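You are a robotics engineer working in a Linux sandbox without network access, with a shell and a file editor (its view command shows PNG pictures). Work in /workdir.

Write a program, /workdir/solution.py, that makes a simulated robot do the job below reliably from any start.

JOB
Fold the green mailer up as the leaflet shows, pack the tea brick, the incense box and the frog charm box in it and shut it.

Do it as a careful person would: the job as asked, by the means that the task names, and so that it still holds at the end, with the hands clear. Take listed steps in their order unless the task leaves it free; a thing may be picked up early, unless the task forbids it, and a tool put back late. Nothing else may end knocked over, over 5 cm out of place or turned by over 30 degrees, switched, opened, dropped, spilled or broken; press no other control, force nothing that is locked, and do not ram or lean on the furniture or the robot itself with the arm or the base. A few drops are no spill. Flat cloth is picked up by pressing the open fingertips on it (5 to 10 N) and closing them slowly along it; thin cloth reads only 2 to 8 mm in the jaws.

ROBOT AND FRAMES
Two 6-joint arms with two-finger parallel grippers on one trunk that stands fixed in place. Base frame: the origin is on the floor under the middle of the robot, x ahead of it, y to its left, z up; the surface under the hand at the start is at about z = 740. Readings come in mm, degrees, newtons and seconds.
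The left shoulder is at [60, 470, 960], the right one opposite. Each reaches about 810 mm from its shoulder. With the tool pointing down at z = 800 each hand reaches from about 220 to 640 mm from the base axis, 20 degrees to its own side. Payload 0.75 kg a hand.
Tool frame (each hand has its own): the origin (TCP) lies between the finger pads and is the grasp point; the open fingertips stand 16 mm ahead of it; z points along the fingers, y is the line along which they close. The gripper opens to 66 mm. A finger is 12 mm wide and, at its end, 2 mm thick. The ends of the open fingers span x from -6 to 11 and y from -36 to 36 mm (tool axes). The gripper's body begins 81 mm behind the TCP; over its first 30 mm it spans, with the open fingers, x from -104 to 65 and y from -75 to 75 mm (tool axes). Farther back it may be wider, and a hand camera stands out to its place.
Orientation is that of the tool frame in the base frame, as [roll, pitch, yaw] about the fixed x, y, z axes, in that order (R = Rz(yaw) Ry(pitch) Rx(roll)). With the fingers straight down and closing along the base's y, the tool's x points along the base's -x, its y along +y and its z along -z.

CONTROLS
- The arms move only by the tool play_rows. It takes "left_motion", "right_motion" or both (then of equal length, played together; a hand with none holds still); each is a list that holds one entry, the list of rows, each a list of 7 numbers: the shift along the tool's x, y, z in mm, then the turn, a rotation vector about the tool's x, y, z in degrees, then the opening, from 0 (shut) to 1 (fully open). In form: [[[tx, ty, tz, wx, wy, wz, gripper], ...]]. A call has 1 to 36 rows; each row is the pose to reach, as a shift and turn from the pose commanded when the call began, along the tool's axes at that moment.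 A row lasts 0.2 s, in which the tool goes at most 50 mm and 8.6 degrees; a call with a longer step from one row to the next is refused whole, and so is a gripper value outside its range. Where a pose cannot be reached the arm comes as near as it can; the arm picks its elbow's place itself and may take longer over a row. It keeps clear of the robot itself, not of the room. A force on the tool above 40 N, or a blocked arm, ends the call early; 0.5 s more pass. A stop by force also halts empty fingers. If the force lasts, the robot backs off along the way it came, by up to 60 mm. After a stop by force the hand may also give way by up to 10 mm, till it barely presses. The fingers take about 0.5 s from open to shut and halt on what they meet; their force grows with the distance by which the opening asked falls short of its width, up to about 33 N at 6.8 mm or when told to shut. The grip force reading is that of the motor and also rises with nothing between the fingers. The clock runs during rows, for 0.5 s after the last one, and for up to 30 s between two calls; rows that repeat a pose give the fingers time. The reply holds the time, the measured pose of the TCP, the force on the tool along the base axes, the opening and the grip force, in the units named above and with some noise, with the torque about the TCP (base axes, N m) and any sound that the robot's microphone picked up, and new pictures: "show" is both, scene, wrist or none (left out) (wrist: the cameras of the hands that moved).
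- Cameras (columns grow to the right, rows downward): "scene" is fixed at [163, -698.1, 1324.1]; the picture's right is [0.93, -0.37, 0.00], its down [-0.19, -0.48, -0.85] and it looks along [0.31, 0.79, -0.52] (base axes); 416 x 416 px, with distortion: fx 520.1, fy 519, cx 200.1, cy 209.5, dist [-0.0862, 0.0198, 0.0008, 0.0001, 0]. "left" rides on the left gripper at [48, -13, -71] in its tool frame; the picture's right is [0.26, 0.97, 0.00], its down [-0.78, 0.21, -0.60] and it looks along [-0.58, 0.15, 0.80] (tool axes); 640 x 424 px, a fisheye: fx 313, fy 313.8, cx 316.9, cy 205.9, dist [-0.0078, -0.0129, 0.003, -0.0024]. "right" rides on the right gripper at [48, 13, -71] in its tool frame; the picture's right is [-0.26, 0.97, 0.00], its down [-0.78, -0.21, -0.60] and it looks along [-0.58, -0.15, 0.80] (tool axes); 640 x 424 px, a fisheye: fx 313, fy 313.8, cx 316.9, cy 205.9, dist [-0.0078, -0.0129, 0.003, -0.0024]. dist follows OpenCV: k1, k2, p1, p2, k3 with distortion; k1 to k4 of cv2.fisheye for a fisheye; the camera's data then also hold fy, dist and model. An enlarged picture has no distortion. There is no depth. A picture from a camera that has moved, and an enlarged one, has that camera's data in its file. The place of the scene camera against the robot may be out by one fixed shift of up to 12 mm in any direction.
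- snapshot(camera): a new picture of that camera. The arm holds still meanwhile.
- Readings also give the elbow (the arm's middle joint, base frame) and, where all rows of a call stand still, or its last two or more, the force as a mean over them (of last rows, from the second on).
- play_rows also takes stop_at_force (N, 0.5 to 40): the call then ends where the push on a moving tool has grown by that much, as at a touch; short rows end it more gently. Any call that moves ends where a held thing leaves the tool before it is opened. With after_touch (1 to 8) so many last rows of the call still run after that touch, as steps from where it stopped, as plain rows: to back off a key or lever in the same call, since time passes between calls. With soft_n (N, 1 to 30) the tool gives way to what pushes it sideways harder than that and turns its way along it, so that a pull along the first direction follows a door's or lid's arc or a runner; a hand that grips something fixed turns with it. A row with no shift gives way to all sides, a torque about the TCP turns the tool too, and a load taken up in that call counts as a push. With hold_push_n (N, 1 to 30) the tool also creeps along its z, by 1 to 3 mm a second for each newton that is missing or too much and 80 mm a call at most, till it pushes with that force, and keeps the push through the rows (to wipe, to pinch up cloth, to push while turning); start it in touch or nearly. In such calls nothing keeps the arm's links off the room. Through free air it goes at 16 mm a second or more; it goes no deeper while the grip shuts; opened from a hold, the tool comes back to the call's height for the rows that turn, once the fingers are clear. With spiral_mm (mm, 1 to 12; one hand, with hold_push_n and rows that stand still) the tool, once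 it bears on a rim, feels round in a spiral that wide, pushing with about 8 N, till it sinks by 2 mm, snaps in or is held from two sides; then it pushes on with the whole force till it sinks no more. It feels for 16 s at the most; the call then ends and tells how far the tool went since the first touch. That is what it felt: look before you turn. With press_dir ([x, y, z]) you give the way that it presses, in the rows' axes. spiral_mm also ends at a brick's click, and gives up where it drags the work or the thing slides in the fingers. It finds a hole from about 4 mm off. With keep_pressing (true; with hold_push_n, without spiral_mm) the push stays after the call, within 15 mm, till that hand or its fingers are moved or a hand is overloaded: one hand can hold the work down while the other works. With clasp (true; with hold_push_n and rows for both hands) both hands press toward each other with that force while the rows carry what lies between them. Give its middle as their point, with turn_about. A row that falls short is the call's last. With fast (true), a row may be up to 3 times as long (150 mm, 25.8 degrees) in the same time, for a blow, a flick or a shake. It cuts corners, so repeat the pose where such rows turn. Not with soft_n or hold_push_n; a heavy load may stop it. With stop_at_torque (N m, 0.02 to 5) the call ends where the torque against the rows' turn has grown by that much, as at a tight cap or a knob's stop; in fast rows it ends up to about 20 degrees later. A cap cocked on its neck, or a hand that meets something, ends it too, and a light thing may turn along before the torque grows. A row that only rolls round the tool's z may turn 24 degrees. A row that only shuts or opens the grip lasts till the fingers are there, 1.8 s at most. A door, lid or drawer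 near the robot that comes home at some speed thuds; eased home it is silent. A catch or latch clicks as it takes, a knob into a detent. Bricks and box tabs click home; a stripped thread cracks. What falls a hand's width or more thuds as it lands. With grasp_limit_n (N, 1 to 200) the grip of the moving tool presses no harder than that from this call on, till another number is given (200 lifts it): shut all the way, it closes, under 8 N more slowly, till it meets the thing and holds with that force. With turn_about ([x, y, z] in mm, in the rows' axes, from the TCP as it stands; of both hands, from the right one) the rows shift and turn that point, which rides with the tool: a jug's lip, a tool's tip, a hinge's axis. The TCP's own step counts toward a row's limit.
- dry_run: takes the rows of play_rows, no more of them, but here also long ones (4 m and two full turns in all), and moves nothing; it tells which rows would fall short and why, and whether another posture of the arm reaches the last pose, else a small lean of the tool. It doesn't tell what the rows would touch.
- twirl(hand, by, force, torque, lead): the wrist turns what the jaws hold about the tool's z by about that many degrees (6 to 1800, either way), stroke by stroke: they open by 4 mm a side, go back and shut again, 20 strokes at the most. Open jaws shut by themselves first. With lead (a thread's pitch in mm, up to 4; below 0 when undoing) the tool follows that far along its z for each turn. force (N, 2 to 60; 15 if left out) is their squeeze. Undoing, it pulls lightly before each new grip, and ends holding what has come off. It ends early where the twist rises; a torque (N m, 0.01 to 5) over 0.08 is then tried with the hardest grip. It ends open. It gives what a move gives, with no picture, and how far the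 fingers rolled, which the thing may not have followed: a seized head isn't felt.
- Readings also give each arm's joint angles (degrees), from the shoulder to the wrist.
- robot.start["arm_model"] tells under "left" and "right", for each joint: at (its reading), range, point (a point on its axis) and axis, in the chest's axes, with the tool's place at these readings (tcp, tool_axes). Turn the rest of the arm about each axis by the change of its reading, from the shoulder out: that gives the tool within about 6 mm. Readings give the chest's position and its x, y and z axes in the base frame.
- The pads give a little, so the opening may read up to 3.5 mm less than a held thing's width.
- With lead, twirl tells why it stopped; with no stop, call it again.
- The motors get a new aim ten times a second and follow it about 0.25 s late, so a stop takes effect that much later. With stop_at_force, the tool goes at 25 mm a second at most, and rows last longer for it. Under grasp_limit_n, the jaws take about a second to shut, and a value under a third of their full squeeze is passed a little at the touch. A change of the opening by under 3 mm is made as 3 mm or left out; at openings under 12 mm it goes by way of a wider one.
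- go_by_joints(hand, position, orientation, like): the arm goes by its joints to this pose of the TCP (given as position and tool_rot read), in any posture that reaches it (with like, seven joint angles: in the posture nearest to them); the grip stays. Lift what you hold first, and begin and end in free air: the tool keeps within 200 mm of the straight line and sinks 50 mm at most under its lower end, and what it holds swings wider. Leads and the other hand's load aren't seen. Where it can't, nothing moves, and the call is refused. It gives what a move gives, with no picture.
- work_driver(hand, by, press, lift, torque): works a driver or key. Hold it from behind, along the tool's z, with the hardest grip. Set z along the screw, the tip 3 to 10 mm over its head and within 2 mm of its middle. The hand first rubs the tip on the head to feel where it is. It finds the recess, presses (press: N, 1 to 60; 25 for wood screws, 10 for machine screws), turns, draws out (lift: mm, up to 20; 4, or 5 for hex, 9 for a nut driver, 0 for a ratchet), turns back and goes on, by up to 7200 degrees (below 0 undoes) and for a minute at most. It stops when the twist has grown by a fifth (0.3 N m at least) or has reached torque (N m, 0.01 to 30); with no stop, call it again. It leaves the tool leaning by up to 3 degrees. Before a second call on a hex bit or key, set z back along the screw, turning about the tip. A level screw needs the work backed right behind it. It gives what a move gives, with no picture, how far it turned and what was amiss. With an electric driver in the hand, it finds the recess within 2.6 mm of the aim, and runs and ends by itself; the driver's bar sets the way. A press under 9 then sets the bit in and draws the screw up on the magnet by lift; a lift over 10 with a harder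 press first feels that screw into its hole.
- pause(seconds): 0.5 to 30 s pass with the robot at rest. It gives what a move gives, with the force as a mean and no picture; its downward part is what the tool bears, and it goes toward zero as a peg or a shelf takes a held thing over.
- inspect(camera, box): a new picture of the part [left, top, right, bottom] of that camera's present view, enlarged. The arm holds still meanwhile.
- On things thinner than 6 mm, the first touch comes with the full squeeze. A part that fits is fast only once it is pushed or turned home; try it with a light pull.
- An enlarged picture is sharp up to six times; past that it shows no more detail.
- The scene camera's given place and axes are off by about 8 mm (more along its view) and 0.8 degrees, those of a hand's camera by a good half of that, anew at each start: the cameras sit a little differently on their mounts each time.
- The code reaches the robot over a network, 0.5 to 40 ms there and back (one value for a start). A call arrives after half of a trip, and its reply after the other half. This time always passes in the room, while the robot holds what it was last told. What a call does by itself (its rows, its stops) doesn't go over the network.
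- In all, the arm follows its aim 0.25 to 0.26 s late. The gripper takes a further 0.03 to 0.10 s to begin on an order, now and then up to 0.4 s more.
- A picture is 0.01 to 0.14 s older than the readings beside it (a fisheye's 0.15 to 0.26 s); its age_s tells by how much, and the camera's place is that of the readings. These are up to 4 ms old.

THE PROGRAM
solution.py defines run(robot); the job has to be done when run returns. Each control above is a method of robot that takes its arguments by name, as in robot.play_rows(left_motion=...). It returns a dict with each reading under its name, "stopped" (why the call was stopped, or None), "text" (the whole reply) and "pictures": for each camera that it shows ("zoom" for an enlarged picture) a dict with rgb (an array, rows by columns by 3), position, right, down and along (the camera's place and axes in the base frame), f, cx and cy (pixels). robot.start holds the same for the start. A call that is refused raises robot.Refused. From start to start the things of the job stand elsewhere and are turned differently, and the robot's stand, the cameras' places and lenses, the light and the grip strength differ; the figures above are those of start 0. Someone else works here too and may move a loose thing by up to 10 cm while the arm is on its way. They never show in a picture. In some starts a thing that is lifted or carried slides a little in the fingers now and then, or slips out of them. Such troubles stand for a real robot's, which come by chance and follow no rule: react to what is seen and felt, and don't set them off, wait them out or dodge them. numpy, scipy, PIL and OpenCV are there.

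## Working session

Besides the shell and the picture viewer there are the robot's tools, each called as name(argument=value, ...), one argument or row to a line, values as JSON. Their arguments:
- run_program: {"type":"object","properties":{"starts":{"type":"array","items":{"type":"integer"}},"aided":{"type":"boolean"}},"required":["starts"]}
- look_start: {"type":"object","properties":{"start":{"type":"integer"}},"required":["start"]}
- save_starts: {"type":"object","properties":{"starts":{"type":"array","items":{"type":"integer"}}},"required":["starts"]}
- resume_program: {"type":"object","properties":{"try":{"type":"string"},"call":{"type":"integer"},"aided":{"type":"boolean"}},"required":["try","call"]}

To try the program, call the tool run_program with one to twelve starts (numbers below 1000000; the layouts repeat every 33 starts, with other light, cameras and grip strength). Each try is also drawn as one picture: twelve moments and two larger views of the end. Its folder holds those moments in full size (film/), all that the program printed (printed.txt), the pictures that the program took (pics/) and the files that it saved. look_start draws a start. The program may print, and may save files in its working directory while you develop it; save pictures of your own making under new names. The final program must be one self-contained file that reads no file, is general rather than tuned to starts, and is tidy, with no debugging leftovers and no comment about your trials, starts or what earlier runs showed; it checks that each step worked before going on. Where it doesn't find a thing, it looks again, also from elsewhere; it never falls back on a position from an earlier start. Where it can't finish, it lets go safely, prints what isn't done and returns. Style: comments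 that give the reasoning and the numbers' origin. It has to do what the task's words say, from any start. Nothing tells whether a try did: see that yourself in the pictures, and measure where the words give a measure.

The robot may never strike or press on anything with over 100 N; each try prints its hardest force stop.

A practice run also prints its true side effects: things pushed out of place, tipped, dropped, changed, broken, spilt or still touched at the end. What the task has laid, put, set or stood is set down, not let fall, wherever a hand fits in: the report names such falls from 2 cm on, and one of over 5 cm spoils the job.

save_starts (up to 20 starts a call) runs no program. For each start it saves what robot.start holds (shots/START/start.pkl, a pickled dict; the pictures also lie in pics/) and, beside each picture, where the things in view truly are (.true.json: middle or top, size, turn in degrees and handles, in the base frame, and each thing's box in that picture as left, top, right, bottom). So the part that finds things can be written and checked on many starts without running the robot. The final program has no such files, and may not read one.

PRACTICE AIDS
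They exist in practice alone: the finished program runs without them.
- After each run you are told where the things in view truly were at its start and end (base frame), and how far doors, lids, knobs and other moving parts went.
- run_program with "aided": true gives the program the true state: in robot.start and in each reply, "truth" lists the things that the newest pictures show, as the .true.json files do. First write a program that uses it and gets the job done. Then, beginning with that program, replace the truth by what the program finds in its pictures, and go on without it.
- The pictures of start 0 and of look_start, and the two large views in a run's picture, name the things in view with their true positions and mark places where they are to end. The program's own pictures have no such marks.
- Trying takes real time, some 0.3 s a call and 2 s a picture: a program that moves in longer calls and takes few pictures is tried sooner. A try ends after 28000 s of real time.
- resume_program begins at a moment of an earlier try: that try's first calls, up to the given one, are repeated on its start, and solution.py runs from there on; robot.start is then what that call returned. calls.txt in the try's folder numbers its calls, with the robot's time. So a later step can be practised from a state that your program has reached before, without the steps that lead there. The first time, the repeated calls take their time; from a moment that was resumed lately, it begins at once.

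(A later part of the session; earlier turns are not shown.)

resume_program(
  try="025_start22",
  call=55,
  aided=true,
)

```text
start 22: the program ran to its end; ended at 199 s after 43 calls; force stops 0; side effects: post box is still touched; post box front is still touched; picture: runs/039_start22/film.png
truly, at the start (base frame, mm): green mailer middle [340.0, 6.0, 741.0], turned -85.0 degrees; tea brick middle [444.0, 275.0, 748.0], turned 142.0 degrees; green mailer inside top [344.0, 7.0, 743.0], turned -85.0 degrees; incense box middle [358.0, -316.0, 748.0], turned 128.0 degrees; frog charm box middle [476.0, -252.0, 748.0], turned 73.0 degrees; green mailer left back ear middle [413.0, 120.0, 741.0], turned to 0.0 degrees (shut 90.0, open 0.0); green mailer left outer wall middle [329.0, 128.0, 741.0], turned to -0.0 degrees (shut 90.0, open 0.0); green mailer left wall top middle [326.0, 164.0, 741.0], turned to -0.0 degrees (shut 90.0, open 0.0); green mailer left inner wall middle [323.0, 200.0, 741.0], turned to -0.0 degrees (shut 90.0, open 0.0); green mailer left lid wing middle [496.0, 122.0, 741.0], turned to 0.0 degrees (shut 90.0, open 0.0); green mailer back wall middle [424.0, 14.0, 741.0], turned to -0.0 degrees (shut 90.0, open 0.0); green mailer left front ear middle [248.0, 106.0, 741.0], turned to -0.0 degrees (shut 90.0, open 0.0); green mailer lid middle [506.0, 21.0, 741.0], turned to -0.0 degrees (shut 90.0, open 0.0); green mailer front wall middle [257.0, -1.0, 741.0], turned to 0.0 degrees (shut 90.0, open 0.0); green mailer right inner wall middle [358.0, -188.0, 741.0], turned to -0.0 degrees (shut 90.0, open 0.0); green mailer tuck flap middle [584.0, 28.0, 741.0], turned to -0.0 degrees (shut 90.0, open 0.0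)
truly, at the end (base frame, mm): green mailer middle [349.0, 1.0, 741.0], turned -134.0 degrees; tea brick middle [444.0, 275.0, 748.0], turned 142.0 degrees; green mailer inside top [352.0, -2.0, 743.0], turned -134.0 degrees; incense box middle [358.0, -316.0, 748.0], turned 128.0 degrees; frog charm box middle [476.0, -252.0, 748.0], turned 73.0 degrees; green mailer left outer wall middle [433.0, 89.0, 742.0], turned to 0.0 degrees (shut 90.0, open 0.0); green mailer front wall middle [289.0, 59.0, 742.0], turned to 0.0 degrees (shut 90.0, open 0.0); green mailer left front ear middle [363.0, 136.0, 742.0], turned to 0.0 degrees (shut 90.0, open 0.0); green mailer left back ear middle [483.0, 21.0, 742.0], turned to 0.0 degrees (shut 90.0, open 0.0); green mailer left wall top middle [459.0, 116.0, 742.0], turned to 0.2 degrees (shut 90.0, open 0.0); green mailer back wall middle [410.0, -57.0, 741.0], turned to 0.0 degrees (shut 90.0, open 0.0); green mailer left inner wall middle [484.0, 142.0, 742.0], turned to -0.0 degrees (shut 90.0, open 0.0); green mailer left lid wing middle [539.0, -40.0, 742.0], turned to 0.0 degrees (shut 90.0, open 0.0); green mailer right front ear middle [215.0, -19.0, 742.0], turned to 0.0 degrees (shut 90.0, open 0.0); green mailer lid middle [469.0, -114.0, 741.0], turned to -0.0 degrees (shut 90.0, open 0.0); green mailer right back ear middle [335.0, -133.0, 742.0], turned to 0.0 degrees (shut 90.0, open 0.0)
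truly, parts that move: green mailer left back ear turns from 90 (shut) to 0 (open) degrees: 0 at the start, 0 to 0 on the way, 0 at the end; green mailer left outer wall turns from 90 (shut) to 0 (open) degrees: -0 at the start, -0 to -0 on the way, 0 at the end; green mailer left wall top turns from 90 (shut) to 0 (open) degrees: -0 at the start, -0 to 0.2 on the way, 0.2 at the end; green mailer left inner wall turns from 90 (shut) to 0 (open) degrees: -0 at the start, -0 to -0 on the way, -0 at the end; green mailer left lid wing turns from 90 (shut) to 0 (open) degrees: 0 at the start, 0 to 0 on the way, 0 at the end; green mailer back wall turns from 90 (shut) to 0 (open) degrees: -0 at the start, -0 to -0 on the way, 0 at the end; green mailer left front ear turns from 90 (shut) to 0 (open) degrees: -0 at the start, -0 to -0 on the way, 0 at the end; green mailer lid turns from 90 (shut) to 0 (open) degrees: -0 at the start, -0 to -0 on the way, -0 at the end
slid own -0,0,1 oth -0,0,-0 m 360 -6 -32 0 | 
slid own 2,-1,1 oth 1,-0,1 m 353 -0 -41 0 | 
slid own 1,1,2 oth 0,-1,-1 m 349 2 -44 0 | 
   pin (22, -60) [ 0.   0.6 -0.8]
   press [ 6.  0. 22.]
   press [-8.  2. 22.]
   press [-6.  1. 22.]
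in at -84.5 -54.6 7.3 miss -0.4 0.4 0.1 F -0 6 4 | o -0.1 -0.2 -0.4 F -4 -1 25 | m 349.2 1.0 -43.7 0.0 
loaded at -81.7 -55.3 7.8 miss 2.4 -0.3 0.5 F -8 5 0 | o -0.1 -0.1 -0.3 F 7 -1 24 | m 349.2 1.0 -43.7 0.0 
! 96 ['right hand out of reach, approached as far as the arm can: row 3 (row 3: the arm would meet the other arm; short by 10.0 mm and 1.0 degrees)']
FAIL 96 Refused('it found no way there; nothing moved') ['trial:1053', 'scoop:922', 'braced:911', 'go_both:651', 'play:644', 'anchor:584']
ERR own -2,-0,-14 oth -0,-0,-0 m 349 1 -44 0 |
```

```bash
cd /workdir/src; python3 - <<'E'
s=open('g_fold.py').read()
a=s.index("    def press(self"); b=s.index("    def is_free")
s=s[:a]+'''    def press(self, arm, force):
        """Leans on what lies under the hand."""
        arm.goal = arm.q.copy()
        self.play({arm: [(arm.goal, arm.grip, -k * force * UP) for k in (.5, 1)]})
        if abs(arm.force[2] - force) > 4:
            self.play({arm: [(arm.goal, arm.grip, arm.push + np.clip(arm.force[2] - force, -8, 8) * UP)]})
        self.report('press', (self.frame.T @ arm.force).round())

'''+s[b:]
s=s.replace("self.press([self.other], force)","self.press(self.other, force)")
s=s.replace("""        if self.other.push.any():
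            self.lift_off(self.other)
""","""        for arm in self.arms.values():
            if arm.push.any():
                self.lift_off(arm)
""")
open('g_fold.py','w').write(s)
E
cat > t2.py <<'E'
FRONT=Flap(['front'],'front',(-117.8,45),200); FRONT2=Flap(['front'],'front',(-117.8,-55),200); BACK=Flap(['back'],'tuck',(TUCK_END,-35),200)
def trial(b):
    for _ in range(3):
        if abs(b.mailer.yaw+45)<4: break
        b.slide(350,0,-45+.15*(-45-b.mailer.yaw)); b.locate(); b.show('slid')
    b.mark('slid'); b.face(1)
    b.scoop(FRONT,45,[(22,35)],11); b.face(-1)
    b.scoop(BACK,60,[(0,-45)],5.5); b.mark('scooped')
    b.push_over(BACK,163,[(0,-145),(0,-152)],range(0,360,45),[(105,135,165),(35,10,0),(14,125,165),(0,0,0)]); b.mark('back')
    b.push_over(FRONT2,163,[(0,-145),(10,-152)],(90,-90),[(60,110,135,165),(8,18,28,35),(14,14,14,14),(1,.45,.45,.45)]); b.mark('front')
E
python3 dry.py t2.py;  ST=039/slid ./mk.sh t2.py
```

```text
slid       left ease/deck/hand/table [32 68 50 76] right ease/deck/hand/table [32 48 50 75]
slid       left ease/deck/hand/table [ 35 176  50  76] right ease/deck/hand/table [32 48 50 75]
   pin (22, 35) [-0.6  0.3 -0.7]
rest       left ease/deck/hand/table [36 29 38 80] right ease/deck/hand/table [ 1 88 50 14]
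   pin (0, -45) [ 0.2  0.  -1. ]
rest       right ease/deck/hand/table [  3 116  34  14] left ease/deck/hand/table [40 63 50 75]
   look (180, 24)
   pin (0, -145) [ 0.3  0.6 -0.7]
pushed     left ease/deck/hand/table [ 2 63 50 14] right ease/deck/hand/table [29 56 50 70]
rest       right ease/deck/hand/table [33 59 50 78]
   look (90, -24)
   pin (0, -145) [ 0.3  0.5 -0.8]
pushed     left ease/deck/hand/table [  1 173  50  14] right ease/deck/hand/table [27 32 26 39]
rest       right ease/deck/hand/table [28 67 31 47]
cpu 9039_start22 ['slid 79']
```

resume_program(
  try="039_start22",
  call=79,
  aided=true,
)

```text
start 22: the program ran to its end; ended at 369 s after 80 calls; force stops 0; side effects: post box left side is still touched; picture: runs/040_start22/film.png
truly, at the start (base frame, mm): green mailer middle [340.0, 6.0, 741.0], turned -85.0 degrees; tea brick middle [444.0, 275.0, 748.0], turned 142.0 degrees; green mailer inside top [344.0, 7.0, 743.0], turned -85.0 degrees; incense box middle [358.0, -316.0, 748.0], turned 128.0 degrees; frog charm box middle [476.0, -252.0, 748.0], turned 73.0 degrees; green mailer left back ear middle [413.0, 120.0, 741.0], turned to 0.0 degrees (shut 90.0, open 0.0); green mailer left outer wall middle [329.0, 128.0, 741.0], turned to -0.0 degrees (shut 90.0, open 0.0); green mailer left wall top middle [326.0, 164.0, 741.0], turned to -0.0 degrees (shut 90.0, open 0.0); green mailer left inner wall middle [323.0, 200.0, 741.0], turned to -0.0 degrees (shut 90.0, open 0.0); green mailer left lid wing middle [496.0, 122.0, 741.0], turned to 0.0 degrees (shut 90.0, open 0.0); green mailer back wall middle [424.0, 14.0, 741.0], turned to -0.0 degrees (shut 90.0, open 0.0); green mailer left front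 ear middle [248.0, 106.0, 741.0], turned to -0.0 degrees (shut 90.0, open 0.0); green mailer lid middle [506.0, 21.0, 741.0], turned to -0.0 degrees (shut 90.0, open 0.0); green mailer front wall middle [257.0, -1.0, 741.0], turned to 0.0 degrees (shut 90.0, open 0.0); green mailer right inner wall middle [358.0, -188.0, 741.0], turned to -0.0 degrees (shut 90.0, open 0.0); green mailer tuck flap middle [584.0, 28.0, 741.0], turned to -0.0 degrees (shut 90.0, open 0.0)
truly, at the end (base frame, mm): green mailer middle [350.0, 2.0, 742.0], turned -134.0 degrees; tea brick middle [444.0, 275.0, 748.0], turned 142.0 degrees; green mailer inside top [353.0, 0.0, 743.0], turned -134.0 degrees; incense box middle [358.0, -316.0, 748.0], turned 128.0 degrees; frog charm box middle [476.0, -253.0, 748.0], turned 73.0 degrees; green mailer left wall top middle [461.0, 116.0, 741.0], turned to 0.5 degrees (shut 90.0, open 0.0); green mailer left outer wall middle [435.0, 90.0, 741.0], turned to -0.0 degrees (shut 90.0, open 0.0); green mailer left inner wall middle [486.0, 142.0, 742.0], turned to -0.0 degrees (shut 90.0, open 0.0); green mailer left front ear middle [365.0, 137.0, 742.0], turned to 0.0 degrees (shut 90.0, open 0.0); green mailer left back ear middle [484.0, 22.0, 742.0], turned to 0.0 degrees (shut 90.0, open 0.0); green mailer front wall middle [290.0, 61.0, 742.0], turned to 0.5 degrees (shut 90.0, open 0.0); green mailer back wall middle [410.0, -56.0, 742.0], turned to 0.5 degrees (shut 90.0, open 0.0); green mailer left lid wing middle [540.0, -40.0, 742.0], turned to -0.0 degrees (shut 90.0, open 0.0); green mailer right front ear middle [216.0, -17.0, 742.0], turned to 0.0 degrees (shut 90.0, open 0.0); green mailer right outer wall middle [265.0, -85.0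, 742.0], turned to -0.0 degrees (shut 90.0, open 0.0); green mailer lid middle [469.0, -114.0, 742.0], turned to -0.9 degrees (shut 90.0, open 0.0)
truly, parts that move: green mailer left back ear turns from 90 (shut) to 0 (open) degrees: 0 at the start, 0 to 0 on the way, 0 at the end; green mailer left outer wall turns from 90 (shut) to 0 (open) degrees: -0 at the start, -0 to -0 on the way, -0 at the end; green mailer left wall top turns from 90 (shut) to 0 (open) degrees: -0 at the start, -0 to 0.5 on the way, 0.5 at the end; green mailer left inner wall turns from 90 (shut) to 0 (open) degrees: -0 at the start, -0 to -0 on the way, -0 at the end; green mailer left lid wing turns from 90 (shut) to 0 (open) degrees: 0 at the start, 0 to 0 on the way, -0 at the end; green mailer back wall turns from 90 (shut) to 0 (open) degrees: -0 at the start, -0 to 0.9 on the way, 0.5 at the end; green mailer left front ear turns from 90 (shut) to 0 (open) degrees: -0 at the start, -0 to -0 on the way, 0 at the end; green mailer lid turns from 90 (shut) to 0 (open) degrees: -0 at the start, -1.5 to -0 on the way, -0.9 at the end
   pin (22, 35) [-0.6  0.3 -0.7]
   press [ 1. -2. 24.]
in at -89.7 44.9 4.7 miss -5.6 -0.1 -0.5 F -11 1 10 | o 0.5 0.5 -0.9 F 1 -3 24 | m 349.2 3.0 -43.7 0.0 
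loaded at -83.7 45.2 6.4 miss 0.4 0.2 1.2 F -15 1 0 | o 0.4 0.3 -0.7 F 9 2 23 | m 349.2 3.0 -43.7 0.0 
up at -82.5 45.3 19.2 miss -0.5 0.3 -0.9 F -9 -1 -1 | o 0.4 0.4 -0.8 F 8 4 20 | m 349.2 3.0 -43.7 0.0 front=11.3
up at -60.2 46.9 53.8 miss 3.8 1.9 1.0 F -2 -0 -1 | o 0.1 0.2 -0.7 F 5 1 19 | m 349.2 3.0 -43.7 0.0 
rest own -0,-1,3 oth 0,0,-1 m 349 3 -44 0 | 
   pin (0, -45) [ 0.2  0.  -1. ]
   press [ 3.  1. 28.]
in at 245.3 -33.5 8.4 miss 1.3 1.5 -0.1 F 3 3 0 | o -0.3 -0.2 -0.3 F -2 -2 27 | m 348.7 3.3 -43.8 0.0 
loaded at 245.2 -33.5 8.6 miss 1.1 1.5 0.1 F 6 3 1 | o -0.3 -0.2 -0.3 F -1 0 25 | m 348.7 3.6 -43.8 0.0 
up at 211.4 -35.7 101.5 miss -12.9 -0.7 -2.1 F 1 1 -1 | o -0.4 -0.2 -0.3 F -1 2 26 | m 348.2 3.6 -43.8 0.0 back=0.9 lid=-1.5
up at 122.4 -33.3 198.7 miss -9.1 1.7 -6.6 F -1 2 -1 | o -0.3 -0.2 -0.3 F 0 0 29 | m 348.2 3.6 -43.8 0.0 back=0.9 lid=-1.5
rest own 0,-2,2 oth -0,-0,-0 m 348 4 -44 0 | 
   look (180, 24)
   pin (0, -145) [ 0.3  0.6 -0.7]
   press [ 3. -0. 20.]
half at 74.9 -35.8 213.8 miss -0.1 -0.8 0.5 F -0 -2 -0 | o -0.1 -0.1 -0.5 F 1 1 21 | m 348.7 3.1 -43.8 0.0 back=0.8 lid=-1.3
over at -10.5 -35.3 21.2 miss 0.6 -0.3 -0.7 F -0 -1 -1 | o -0.2 -0.2 -0.5 F -0 0 21 | m 348.8 3.2 -43.9 0.0 back=0.8
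pushed own 1,-0,-1 oth -0,-0,-0 m 349 3 -44 0 | 
rest own 1,-1,2 oth -0,-0,-0 m 349 3 -44 0 | 
   look (90, -24)
   pin (0, -145) [ 0.3  0.5 -0.8]
   press [ 3. -0. 26.]
half at -35.7 -58.0 67.0 miss 0.0 -3.0 7.8 F 4 8 -1 | o -0.1 -0.1 -0.4 F 4 1 25 | m 349.8 2.4 -44.2 0.0 
over at 12.3 -54.7 25.5 miss 0.1 0.3 -1.5 F 2 2 -0 | o -0.0 -0.1 -0.5 F 2 1 26 | m 349.8 2.4 -44.2 0.0 lid=-0.9
pushed own 0,0,-1 oth -0,-0,-0 m 350 2 -44 0 | 
rest own -1,-1,2 oth -0,-0,-0 m 350 2 -44 0 |
```

```bash
cd /workdir; cat runs/040*/printed.txt | cut -c1-200 | head -20; dev/v.sh 3 480 'v*'
```

```text
   pin (22, 35) [-0.6  0.3 -0.7]
   press [ 1. -2. 24.]
in at -89.7 44.9 4.7 miss -5.6 -0.1 -0.5 F -11 1 10 | o 0.5 0.5 -0.9 F 1 -3 24 | m 349.2 3.0 -43.7 0.0 
loaded at -83.7 45.2 6.4 miss 0.4 0.2 1.2 F -15 1 0 | o 0.4 0.3 -0.7 F 9 2 23 | m 349.2 3.0 -43.7 0.0 
up at -82.5 45.3 19.2 miss -0.5 0.3 -0.9 F -9 -1 -1 | o 0.4 0.4 -0.8 F 8 4 20 | m 349.2 3.0 -43.7 0.0 front=11.3
up at -60.2 46.9 53.8 miss 3.8 1.9 1.0 F -2 -0 -1 | o 0.1 0.2 -0.7 F 5 1 19 | m 349.2 3.0 -43.7 0.0 
rest own -0,-1,3 oth 0,0,-1 m 349 3 -44 0 | 
   pin (0, -45) [ 0.2  0.  -1. ]
   press [ 3.  1. 28.]
in at 245.3 -33.5 8.4 miss 1.3 1.5 -0.1 F 3 3 0 | o -0.3 -0.2 -0.3 F -2 -2 27 | m 348.7 3.3 -43.8 0.0 
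loaded at 245.2 -33.5 8.6 miss 1.1 1.5 0.1 F 6 3 1 | o -0.3 -0.2 -0.3 F -1 0 25 | m 348.7 3.6 -43.8 0.0 
up at 211.4 -35.7 101.5 miss -12.9 -0.7 -2.1 F 1 1 -1 | o -0.4 -0.2 -0.3 F -1 2 26 | m 348.2 3.6 -43.8 0.0 back=0.9 lid=-1.5
up at 122.4 -33.3 198.7 miss -9.1 1.7 -6.6 F -1 2 -1 | o -0.3 -0.2 -0.3 F 0 0 29 | m 348.2 3.6 -43.8 0.0 back=0.9 lid=-1.5
rest own 0,-2,2 oth -0,-0,-0 m 348 4 -44 0 | 
   look (180, 24)
   pin (0, -145) [ 0.3  0.6 -0.7]
   press [ 3. -0. 20.]
half at 74.9 -35.8 213.8 miss -0.1 -0.8 0.5 F -0 -2 -0 | o -0.1 -0.1 -0.5 F 1 1 21 | m 348.7 3.1 -43.8 0.0 back=0.8 lid=-1.3
over at -10.5 -35.3 21.2 miss 0.6 -0.3 -0.7 F -0 -1 -1 | o -0.2 -0.2 -0.5 F -0 0 21 | m 348.8 3.2 -43.9 0.0 back=0.8
pushed own 1,-0,-1 oth -0,-0,-0 m 349 3 -44 0 | 
```

View /workdir/tmp/s.png

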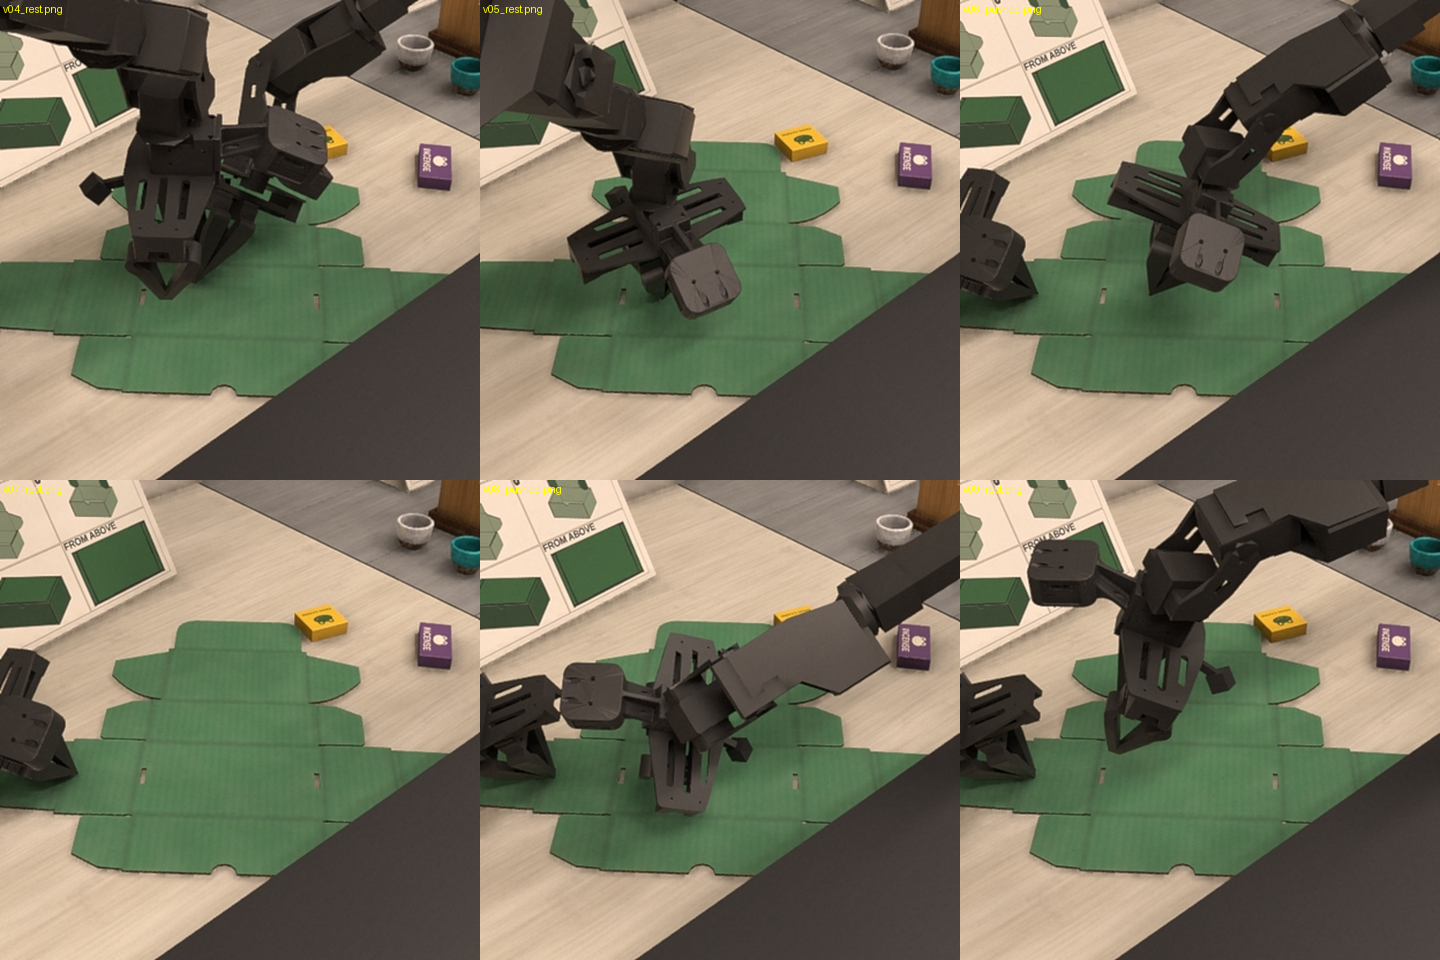

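```bash
cd /workdir; python3 tmp/dump.py 040 108 122 | cut -c1-80
```

```text
108 229 [258 188 264] miss [ 1.3 -2.1 -0.1] gap 0 F [ 0 -1  0] | [  1 -45   5] m
109 230 [258 188 264] miss [ 1.3 -1.9 -0.1] gap 0 F [ 0  0 -1] | [  1 -45   5] m
110 inspect ([349.0, 3.0, 741.0], -44.0)
111 235 [251 -35  65] miss [-2.5  0.1 -0.2] gap 66 F [-2  2 -1] | [  1 -45   5] 
112 237 [251 -35  15] miss [-2.   1.4 -1.4] gap 66 F [-1  2  0] | [  1 -45   5] 
113 240 [251 -35   5] miss [-1.  -0.2  4. ] gap 66 F [0 1 4] | [  1 -45   5] mis
114 242 [244 -35   8] miss [ 1.3  1.5 -0.1] gap 66 F [3 3 0] | [  1 -45   5] mis
115 inspect ([349.0, 3.0, 741.0], -44.0)
116 244 [244 -35   8] miss [1.1 1.5 0.1] gap 66 F [6 3 1] | [  1 -45   5] miss [
117 inspect ([349.0, 4.0, 741.0], -44.0)
118 251 [224 -35 103] miss [-12.9  -0.7  -2.1] gap 66 F [ 1  1 -1] | [  1 -45   
119 inspect ([348.0, 4.0, 741.0], -44.0)
120 259 [132 -35 205] miss [-9.1  1.7 -6.6] gap 66 F [-1  2 -1] | [  1 -45   5] 
121 inspect ([348.0, 4.0, 741.0], -44.0)
122 260 [132 -35 205] miss [-1.5  0.1 -4.7] gap 66 F [ 0 -2  0] | [  1 -45   5] 
```

```bash
cd /workdir/src; python3 - <<'E'
s=open('e_move.py').read()
s=s.replace("def play(self, tracks):","def play(self, tracks, **options):").replace("self.call('play_rows', **motions)","self.call('play_rows', **motions, **options)")
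s=s.replace("""    def go(self, arm, *poses, speed=15, spin=5):
        self.play({arm: self.track(arm, poses, speed, spin)})""","""    def go(self, arm, *poses, speed=15, spin=5, **options):
        self.play({arm: self.track(arm, poses, speed, spin)}, **options)""")
open('e_move.py','w').write(s)
s=open('dry.py').read()
s=s.replace("def play(s,tr):","def play(s,tr,**o):")
open('dry.py','w').write(s)
s=open('z_dev.py').read()
s=s.replace("'F',f(F@a.force),'| o'","'F',f(F@a.force),'gap',a.gap,s.log[-2].get(a.name+'_finger_force'),'| o'")
open('z_dev.py','w').write(s)
s=open('g_fold.py').read()
a=s.index("    def scoop(self"); b=s.index("    def bent")
s=s[:a]+'''    def scoop(self, flap, top, hold, preload):
        """Lifts a flap that lies flat. One finger is set on the table beside its cut edge, and the jaws press it
        against that edge with a limited force, so that friction carries the edge up."""
        arm, way = self.own, flap.way

        def rise(angle):
            return self.rim(flap, angle, CARD / 2) - self.rim(flap, 0, CARD / 2)

        beside = vec(*flap.edge, 0) + 8 * way
        path = [60 * UP, NONE, rise(top / 2), rise(top), rise(top) + 40 * UP]
        strokes = {stance: [finger_at(beside + step, flap.tool(stance, 8), -way) for step in path]
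                   for stance in itertools.product((90, -90), (0, 12, -12, 24, -24))}
        stroke = strokes[self.choose(arm, strokes)]
        self.pin(hold, stroke)
        self.locate()
        self.approach(arm, stroke)
        self.go(arm, stroke[1].moved(12 * UP), speed=10)
        self.go(arm, stroke[1].moved(-UP), speed=2)
        self.press(arm, 5)
        self.peek('down')
        # The table holds the blank with only a quarter of the holder's force, so the holder pushes back.
        holder, start = self.aim(self.other), self.aim(arm).moved(grip=0)
        self.go(arm, *[start.moved(push=-5 * UP - 4 * way)] * 3, grasp_limit_n=8)
        self.peek('shut')
        self.go(self.other, holder.moved(push=holder.push + .6 * preload * way))
        self.go(arm, start.moved(push=-3 * UP - preload * way), grasp_limit_n=preload)
        self.peek('loaded')
        lever = norm(rise(60))
        angles = np.cumsum(np.minimum(np.arange(60) / 2, 6)) * 57.3 / lever  # a gentle start, then 6 mm a row
        for part in np.array_split([*angles[angles < top], top], 3):
            self.go(arm, *(start.moved(rise(a), push=-preload * way) for a in part))
            self.peek('up')
        self.go_both([self.aim(arm).moved(push=NONE, grip=1)] * 3, [holder])
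        self.go(arm, stroke[-1], speed=10, grasp_limit_n=200)
        self.bent(flap, top)

'''+s[b:]
open('g_fold.py','w').write(s)
E
cat > t2.py <<'E'
FRONT=Flap(['front'],'front',(-117.8,45),200); FRONT2=Flap(['front'],'front',(-117.8,-55),200); BACK=Flap(['back'],'tuck',(TUCK_END,-35),200)
def trial(b):
    b.face(1)
    b.scoop(FRONT,45,[(22,35)],9); b.face(-1)
    b.scoop(BACK,60,[(0,-45)],4); b.mark('scooped')
E
ST=039/slid ./mk.sh t2.py
```

```text
039_start22 ['slid 79']
```

resume_program(
  try="039_start22",
  call=79,
  aided=true,
)

```text
start 22: the program ran to its end; ended at 256 s after 54 calls; force stops 0; side effects: post box is still touched; picture: runs/041_start22/film.png
truly, at the start (base frame, mm): green mailer middle [340.0, 6.0, 741.0], turned -85.0 degrees; tea brick middle [444.0, 275.0, 748.0], turned 142.0 degrees; green mailer inside top [344.0, 7.0, 743.0], turned -85.0 degrees; incense box middle [358.0, -316.0, 748.0], turned 128.0 degrees; frog charm box middle [476.0, -252.0, 748.0], turned 73.0 degrees; green mailer left back ear middle [413.0, 120.0, 741.0], turned to 0.0 degrees (shut 90.0, open 0.0); green mailer left outer wall middle [329.0, 128.0, 741.0], turned to -0.0 degrees (shut 90.0, open 0.0); green mailer left wall top middle [326.0, 164.0, 741.0], turned to -0.0 degrees (shut 90.0, open 0.0); green mailer left inner wall middle [323.0, 200.0, 741.0], turned to -0.0 degrees (shut 90.0, open 0.0); green mailer left lid wing middle [496.0, 122.0, 741.0], turned to 0.0 degrees (shut 90.0, open 0.0); green mailer back wall middle [424.0, 14.0, 741.0], turned to -0.0 degrees (shut 90.0, open 0.0); green mailer left front ear middle [248.0, 106.0, 741.0], turned to -0.0 degrees (shut 90.0, open 0.0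); green mailer lid middle [506.0, 21.0, 741.0], turned to -0.0 degrees (shut 90.0, open 0.0); green mailer front wall middle [257.0, -1.0, 741.0], turned to 0.0 degrees (shut 90.0, open 0.0); green mailer right inner wall middle [358.0, -188.0, 741.0], turned to -0.0 degrees (shut 90.0, open 0.0); green mailer tuck flap middle [584.0, 28.0, 741.0], turned to -0.0 degrees (shut 90.0, open 0.0)
truly, at the end (base frame, mm): green mailer middle [350.0, 4.0, 741.0], turned -134.0 degrees; tea brick middle [444.0, 275.0, 748.0], turned 142.0 degrees; green mailer inside top [353.0, 1.0, 743.0], turned -134.0 degrees; incense box middle [358.0, -316.0, 748.0], turned 128.0 degrees; frog charm box middle [476.0, -252.0, 748.0], turned 73.0 degrees; green mailer left outer wall middle [435.0, 92.0, 742.0], turned to 0.0 degrees (shut 90.0, open 0.0); green mailer front wall middle [290.0, 62.0, 742.0], turned to 1.0 degrees (shut 90.0, open 0.0); green mailer left front ear middle [365.0, 138.0, 742.0], turned to 0.0 degrees (shut 90.0, open 0.0); green mailer back wall middle [410.0, -55.0, 741.0], turned to -0.0 degrees (shut 90.0, open 0.0); green mailer left back ear middle [484.0, 23.0, 742.0], turned to 0.0 degrees (shut 90.0, open 0.0); green mailer left wall top middle [461.0, 118.0, 742.0], turned to 0.2 degrees (shut 90.0, open 0.0); green mailer left inner wall middle [486.0, 144.0, 742.0], turned to -0.0 degrees (shut 90.0, open 0.0); green mailer right outer wall middle [265.0, -84.0, 742.0], turned to 0.0 degrees (shut 90.0, open 0.0); green mailer right front ear middle [216.0, -15.0, 742.0], turned to 0.0 degrees (shut 90.0, open 0.0); green mailer right back ear middle [335.0, -130.0, 742.0], turned to 0.0 degrees (shut 90.0, open 0.0); green mailer lid middle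 [469.0, -112.0, 742.0], turned to 0.6 degrees (shut 90.0, open 0.0)
truly, parts that move: green mailer left back ear turns from 90 (shut) to 0 (open) degrees: 0 at the start, 0 to 0 on the way, 0 at the end; green mailer left outer wall turns from 90 (shut) to 0 (open) degrees: -0 at the start, -0 to -0 on the way, 0 at the end; green mailer left wall top turns from 90 (shut) to 0 (open) degrees: -0 at the start, -0 to 0.2 on the way, 0.2 at the end; green mailer left inner wall turns from 90 (shut) to 0 (open) degrees: -0 at the start, -0 to -0 on the way, -0 at the end; green mailer left lid wing turns from 90 (shut) to 0 (open) degrees: 0 at the start, 0 to 0 on the way, 0 at the end; green mailer back wall turns from 90 (shut) to 0 (open) degrees: -0 at the start, -0 to 7.1 on the way, -0 at the end; green mailer left front ear turns from 90 (shut) to 0 (open) degrees: -0 at the start, -0 to -0 on the way, 0 at the end; green mailer lid turns from 90 (shut) to 0 (open) degrees: -0 at the start, -0 to 9.9 on the way, 0.6 at the end
   pin (22, 35) [-0.5  0.3 -0.8]
   press [-0.  3. 26.]
   press [ 3. -2.  4.]
down at -93.3 45.1 5.0 miss -0.1 0.1 0.0 F 3 -2 4 gap 65.9 0.0 | o 0.4 -0.1 -0.5 F -1 1 28 | m 350.2 4.2 -43.9 0.0 
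shut at -95.0 45.2 4.8 miss -1.9 0.2 -0.2 F -8 -0 2 gap 43.0 4.6 | o 0.7 -0.1 -0.5 F 0 1 29 | m 350.2 4.2 -43.9 0.0 
loaded at -97.3 44.4 4.0 miss -4.2 -0.7 -1.0 F -15 -1 2 gap 37.4 7.1 | o 1.0 -0.2 -0.6 F 7 2 28 | m 350.4 4.0 -43.9 0.0 
up at -97.2 44.1 7.7 miss -4.4 -0.9 -4.8 F -10 -1 -3 gap 37.4 6.2 | o 0.9 -0.3 -0.7 F 7 1 29 | m 350.4 4.0 -43.9 0.0 front=3.3
up at -78.5 45.2 39.0 miss 9.1 0.2 7.2 F -2 1 -2 gap 11.4 0.0 | o 0.8 -0.2 -0.6 F 6 2 29 | m 350.4 4.0 -43.9 0.0 front=1.0
up at -64.5 46.5 59.2 miss 8.9 1.5 6.6 F 3 -1 -1 gap 0.0 0.1 | o 0.8 -0.2 -0.6 F 7 1 28 | m 350.4 4.0 -43.9 0.0 front=1.0
rest own -2,1,2 oth 1,-0,-1 m 350 4 -44 0 | 
   pin (0, -45) [ 0.2  0.  -1. ]
   press [ 2.  1. 26.]
   press [ 0. -1.  2.]
down at 254.6 -35.8 8.5 miss 0.1 0.2 -0.3 F 0 -1 2 gap 65.9 0.0 | o -0.3 -0.5 -1.1 F 1 1 30 | m 350.7 3.4 -44.0 0.0 front=1.0
shut at 255.0 -34.0 8.0 miss 0.5 2.1 -0.8 F 5 2 1 gap 45.7 4.0 | o -0.5 -0.4 -1.1 F -1 0 30 | m 350.4 3.9 -44.1 0.0 front=1.0
loaded at 261.4 -32.7 7.9 miss 6.9 3.3 -0.8 F 7 2 0 gap 31.4 4.0 | o -0.9 -0.4 -1.2 F -4 0 28 | m 349.9 3.9 -44.1 0.0 front=1.0
up at 252.9 -33.8 65.5 miss 5.6 2.2 0.3 F 7 -0 1 gap 31.2 2.5 | o -0.9 -0.5 -1.2 F -2 0 28 | m 349.8 4.0 -44.2 0.0 front=1.0 back=7.1 lid=9.9 tuck=4.5
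up at 193.7 -37.8 152.3 miss -11.2 -1.8 1.8 F 0 -1 -0 gap 0.0 1.3 | o -0.8 -0.4 -1.2 F -2 0 28 | m 349.8 4.0 -44.2 0.0 front=1.0 lid=0.6 tuck=0.7
up at 128.7 -36.1 208.3 miss -12.2 -0.1 2.8 F -0 -1 0 gap 0.0 1.3 | o -0.8 -0.4 -1.1 F -3 0 28 | m 349.8 4.0 -44.2 0.0 front=1.0 lid=0.6
rest own -1,-1,3 oth -1,-0,-1 m 350 4 -44 0 |
```

```bash
cd /workdir/src
python3 - <<'E'
s=open('b_arm.py').read()
s=s.replace("""        return q + sag + band * heading + torque""","""        # Under load the friction is less sure, so a lead that would take from the push is left out.
        heading = np.where(heading * torque < -.3, 0, heading)
        return q + sag + band * heading + torque""")
open('b_arm.py','w').write(s)
s=open('g_fold.py').read()
a=s.index("        # The table holds the blank with only"); b=s.index("    def bent")
s=s[:a]+'''        # The table holds the blank with only a quarter of the holder's force, so the holder pushes back.
        holder, start = self.aim(self.other), self.aim(arm).moved(grip=0)
        self.go(self.other, holder.moved(push=holder.push + .5 * preload * way))
        self.go(arm, *[start.moved(push=-4 * UP - preload * way * k) for k in (.3, .6, .9, 1, 1, 1)], grasp_limit_n=.6 * preload)
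        self.peek('loaded')
        lever = norm(rise(60))
        angles = np.cumsum(np.minimum(np.arange(60) / 2, 4)) * 57.3 / lever  # a gentle start, then 4 mm a row
        self.go(arm, *(start.moved(rise(a), push=-preload * way) for a in [*angles[angles < top], top]))
        self.peek('up')
        self.go_both([self.aim(arm).moved(push=NONE, grip=1)] * 3, [holder])
        self.go(arm, stroke[-1], speed=10, grasp_limit_n=200)
        self.bent(flap, top)

'''+s[b:]
s=s.replace("""        return self.spot(flap.panel, vec(*flap.edge, height), dict.fromkeys(flap.creases, angle / len(flap.creases)))
""","""        changes = {name: self.fold(name) + give * min(angle / 10, 1) for name, give in flap.gives.items()}
        changes.update(dict.fromkeys(flap.creases, angle / len(flap.creases)))
        return self.spot(flap.panel, vec(*flap.edge, height), changes)
""")
s=s.replace("first = max(rest - 12, 10)","first = max(rest - 10, 0)")
s=s.replace("angles = [first, *steps(first, top, 4)","angles = [first, *steps(first, first + 12, 2), *steps(first + 12, top, 4)")
open('g_fold.py','w').write(s)
s=open('c_card.py').read()
s=s.replace("""    def __init__(self, creases, panel, edge, moment):
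        self.creases, self.panel, self.edge, self.moment = creases, panel, edge, moment""","""    def __init__(self, creases, panel, edge, gives=()):
        self.creases, self.panel, self.edge, self.gives = creases, panel, edge, dict(gives)""")
open('c_card.py','w').write(s)
E
cat > t2.py <<'E'
FRONT=Flap(['front'],'front',(-117.8,45)); FRONT2=Flap(['front'],'front',(-117.8,-55)); BACK=Flap(['back'],'tuck',(TUCK_END,-35),{'lid':9,'tuck':7})
TUCKF=Flap(['tuck'],'tuck',(TUCK_END,20))
def trial(b):
    b.face(1)
    b.scoop(FRONT,45,[(22,35)],10); b.face(-1)
    b.scoop(TUCKF,55,[(170,0),(150,-10)],10); b.mark('scooped')
    b.push_over(BACK,163,[(0,-145),(0,-152)],range(0,360,45),[(105,135,165),(35,10,0),(16,125,165),(0,0,0)]); b.mark('back')
    b.push_over(FRONT2,163,[(0,-145),(10,-152)],(90,-90),[(60,110,135,165),(8,18,28,35),(14,14,14,14),(1,.45,.45,.45)]); b.mark('front')
E
sed -i 's/s.mailer=Mailer(336,28,7)/s.mailer=Mailer(*eval(os.environ.get("M","350,0,-45")))/; s/^import pickle,glob,sys,time/import pickle,glob,sys,time,os/' dry.py; python3 dry.py t2.py; ST=039/slid ./mk.sh t2.py
```

```text
   pin (22, 35) [-0.5  0.3 -0.8]
rest       left ease/deck/hand/table [36 28 36 80] right ease/deck/hand/table [ 33 153  39  31]
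   pin (150, -10) [ 0.7  0.  -0.7]
rest       right ease/deck/hand/table [ 32 153  23  31] left ease/deck/hand/table [22 90 36 14]
   look (180, 24)
   pin (0, -145) [ 0.3  0.6 -0.7]
pushed     left ease/deck/hand/table [  2 150  12  14] right ease/deck/hand/table [25 44 24 34]
rest       right ease/deck/hand/table [30 44 48 51]
   look (90, -24)
   pin (0, -145) [ 0.3  0.5 -0.8]
pushed     left ease/deck/hand/table [  1 177  50  14] right ease/deck/hand/table [26 34 26 39]
rest       right ease/deck/hand/table [27 68 31 47]
cpu 9039_start22 ['slid 79']
```

```bash
cd /workdir && wc -l src/*.py && cat src/t2.py
```

```text
   70 src/a_math.py
  154 src/b_arm.py
  116 src/c_card.py
  174 src/d_see.py
   29 src/dry.py
  225 src/e_move.py
   29 src/f_job.py
  200 src/g_fold.py
    4 src/t1.py
    8 src/t2.py
   17 src/t3.py
   21 src/t4.py
   65 src/z_dev.py
 1112 total
FRONT=Flap(['front'],'front',(-117.8,45)); FRONT2=Flap(['front'],'front',(-117.8,-55)); BACK=Flap(['back'],'tuck',(TUCK_END,-35),{'lid':9,'tuck':7})
TUCKF=Flap(['tuck'],'tuck',(TUCK_END,20))
def trial(b):
    b.face(1)
    b.scoop(FRONT,45,[(22,35)],10); b.face(-1)
    b.scoop(TUCKF,55,[(170,0),(150,-10)],10); b.mark('scooped')
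    b.push_over(BACK,163,[(0,-145),(0,-152)],range(0,360,45),[(105,135,165),(35,10,0),(16,125,165),(0,0,0)]); b.mark('back')
    b.push_over(FRONT2,163,[(0,-145),(10,-152)],(90,-90),[(60,110,135,165),(8,18,28,35),(14,14,14,14),(1,.45,.45,.45)]); b.mark('front')
```

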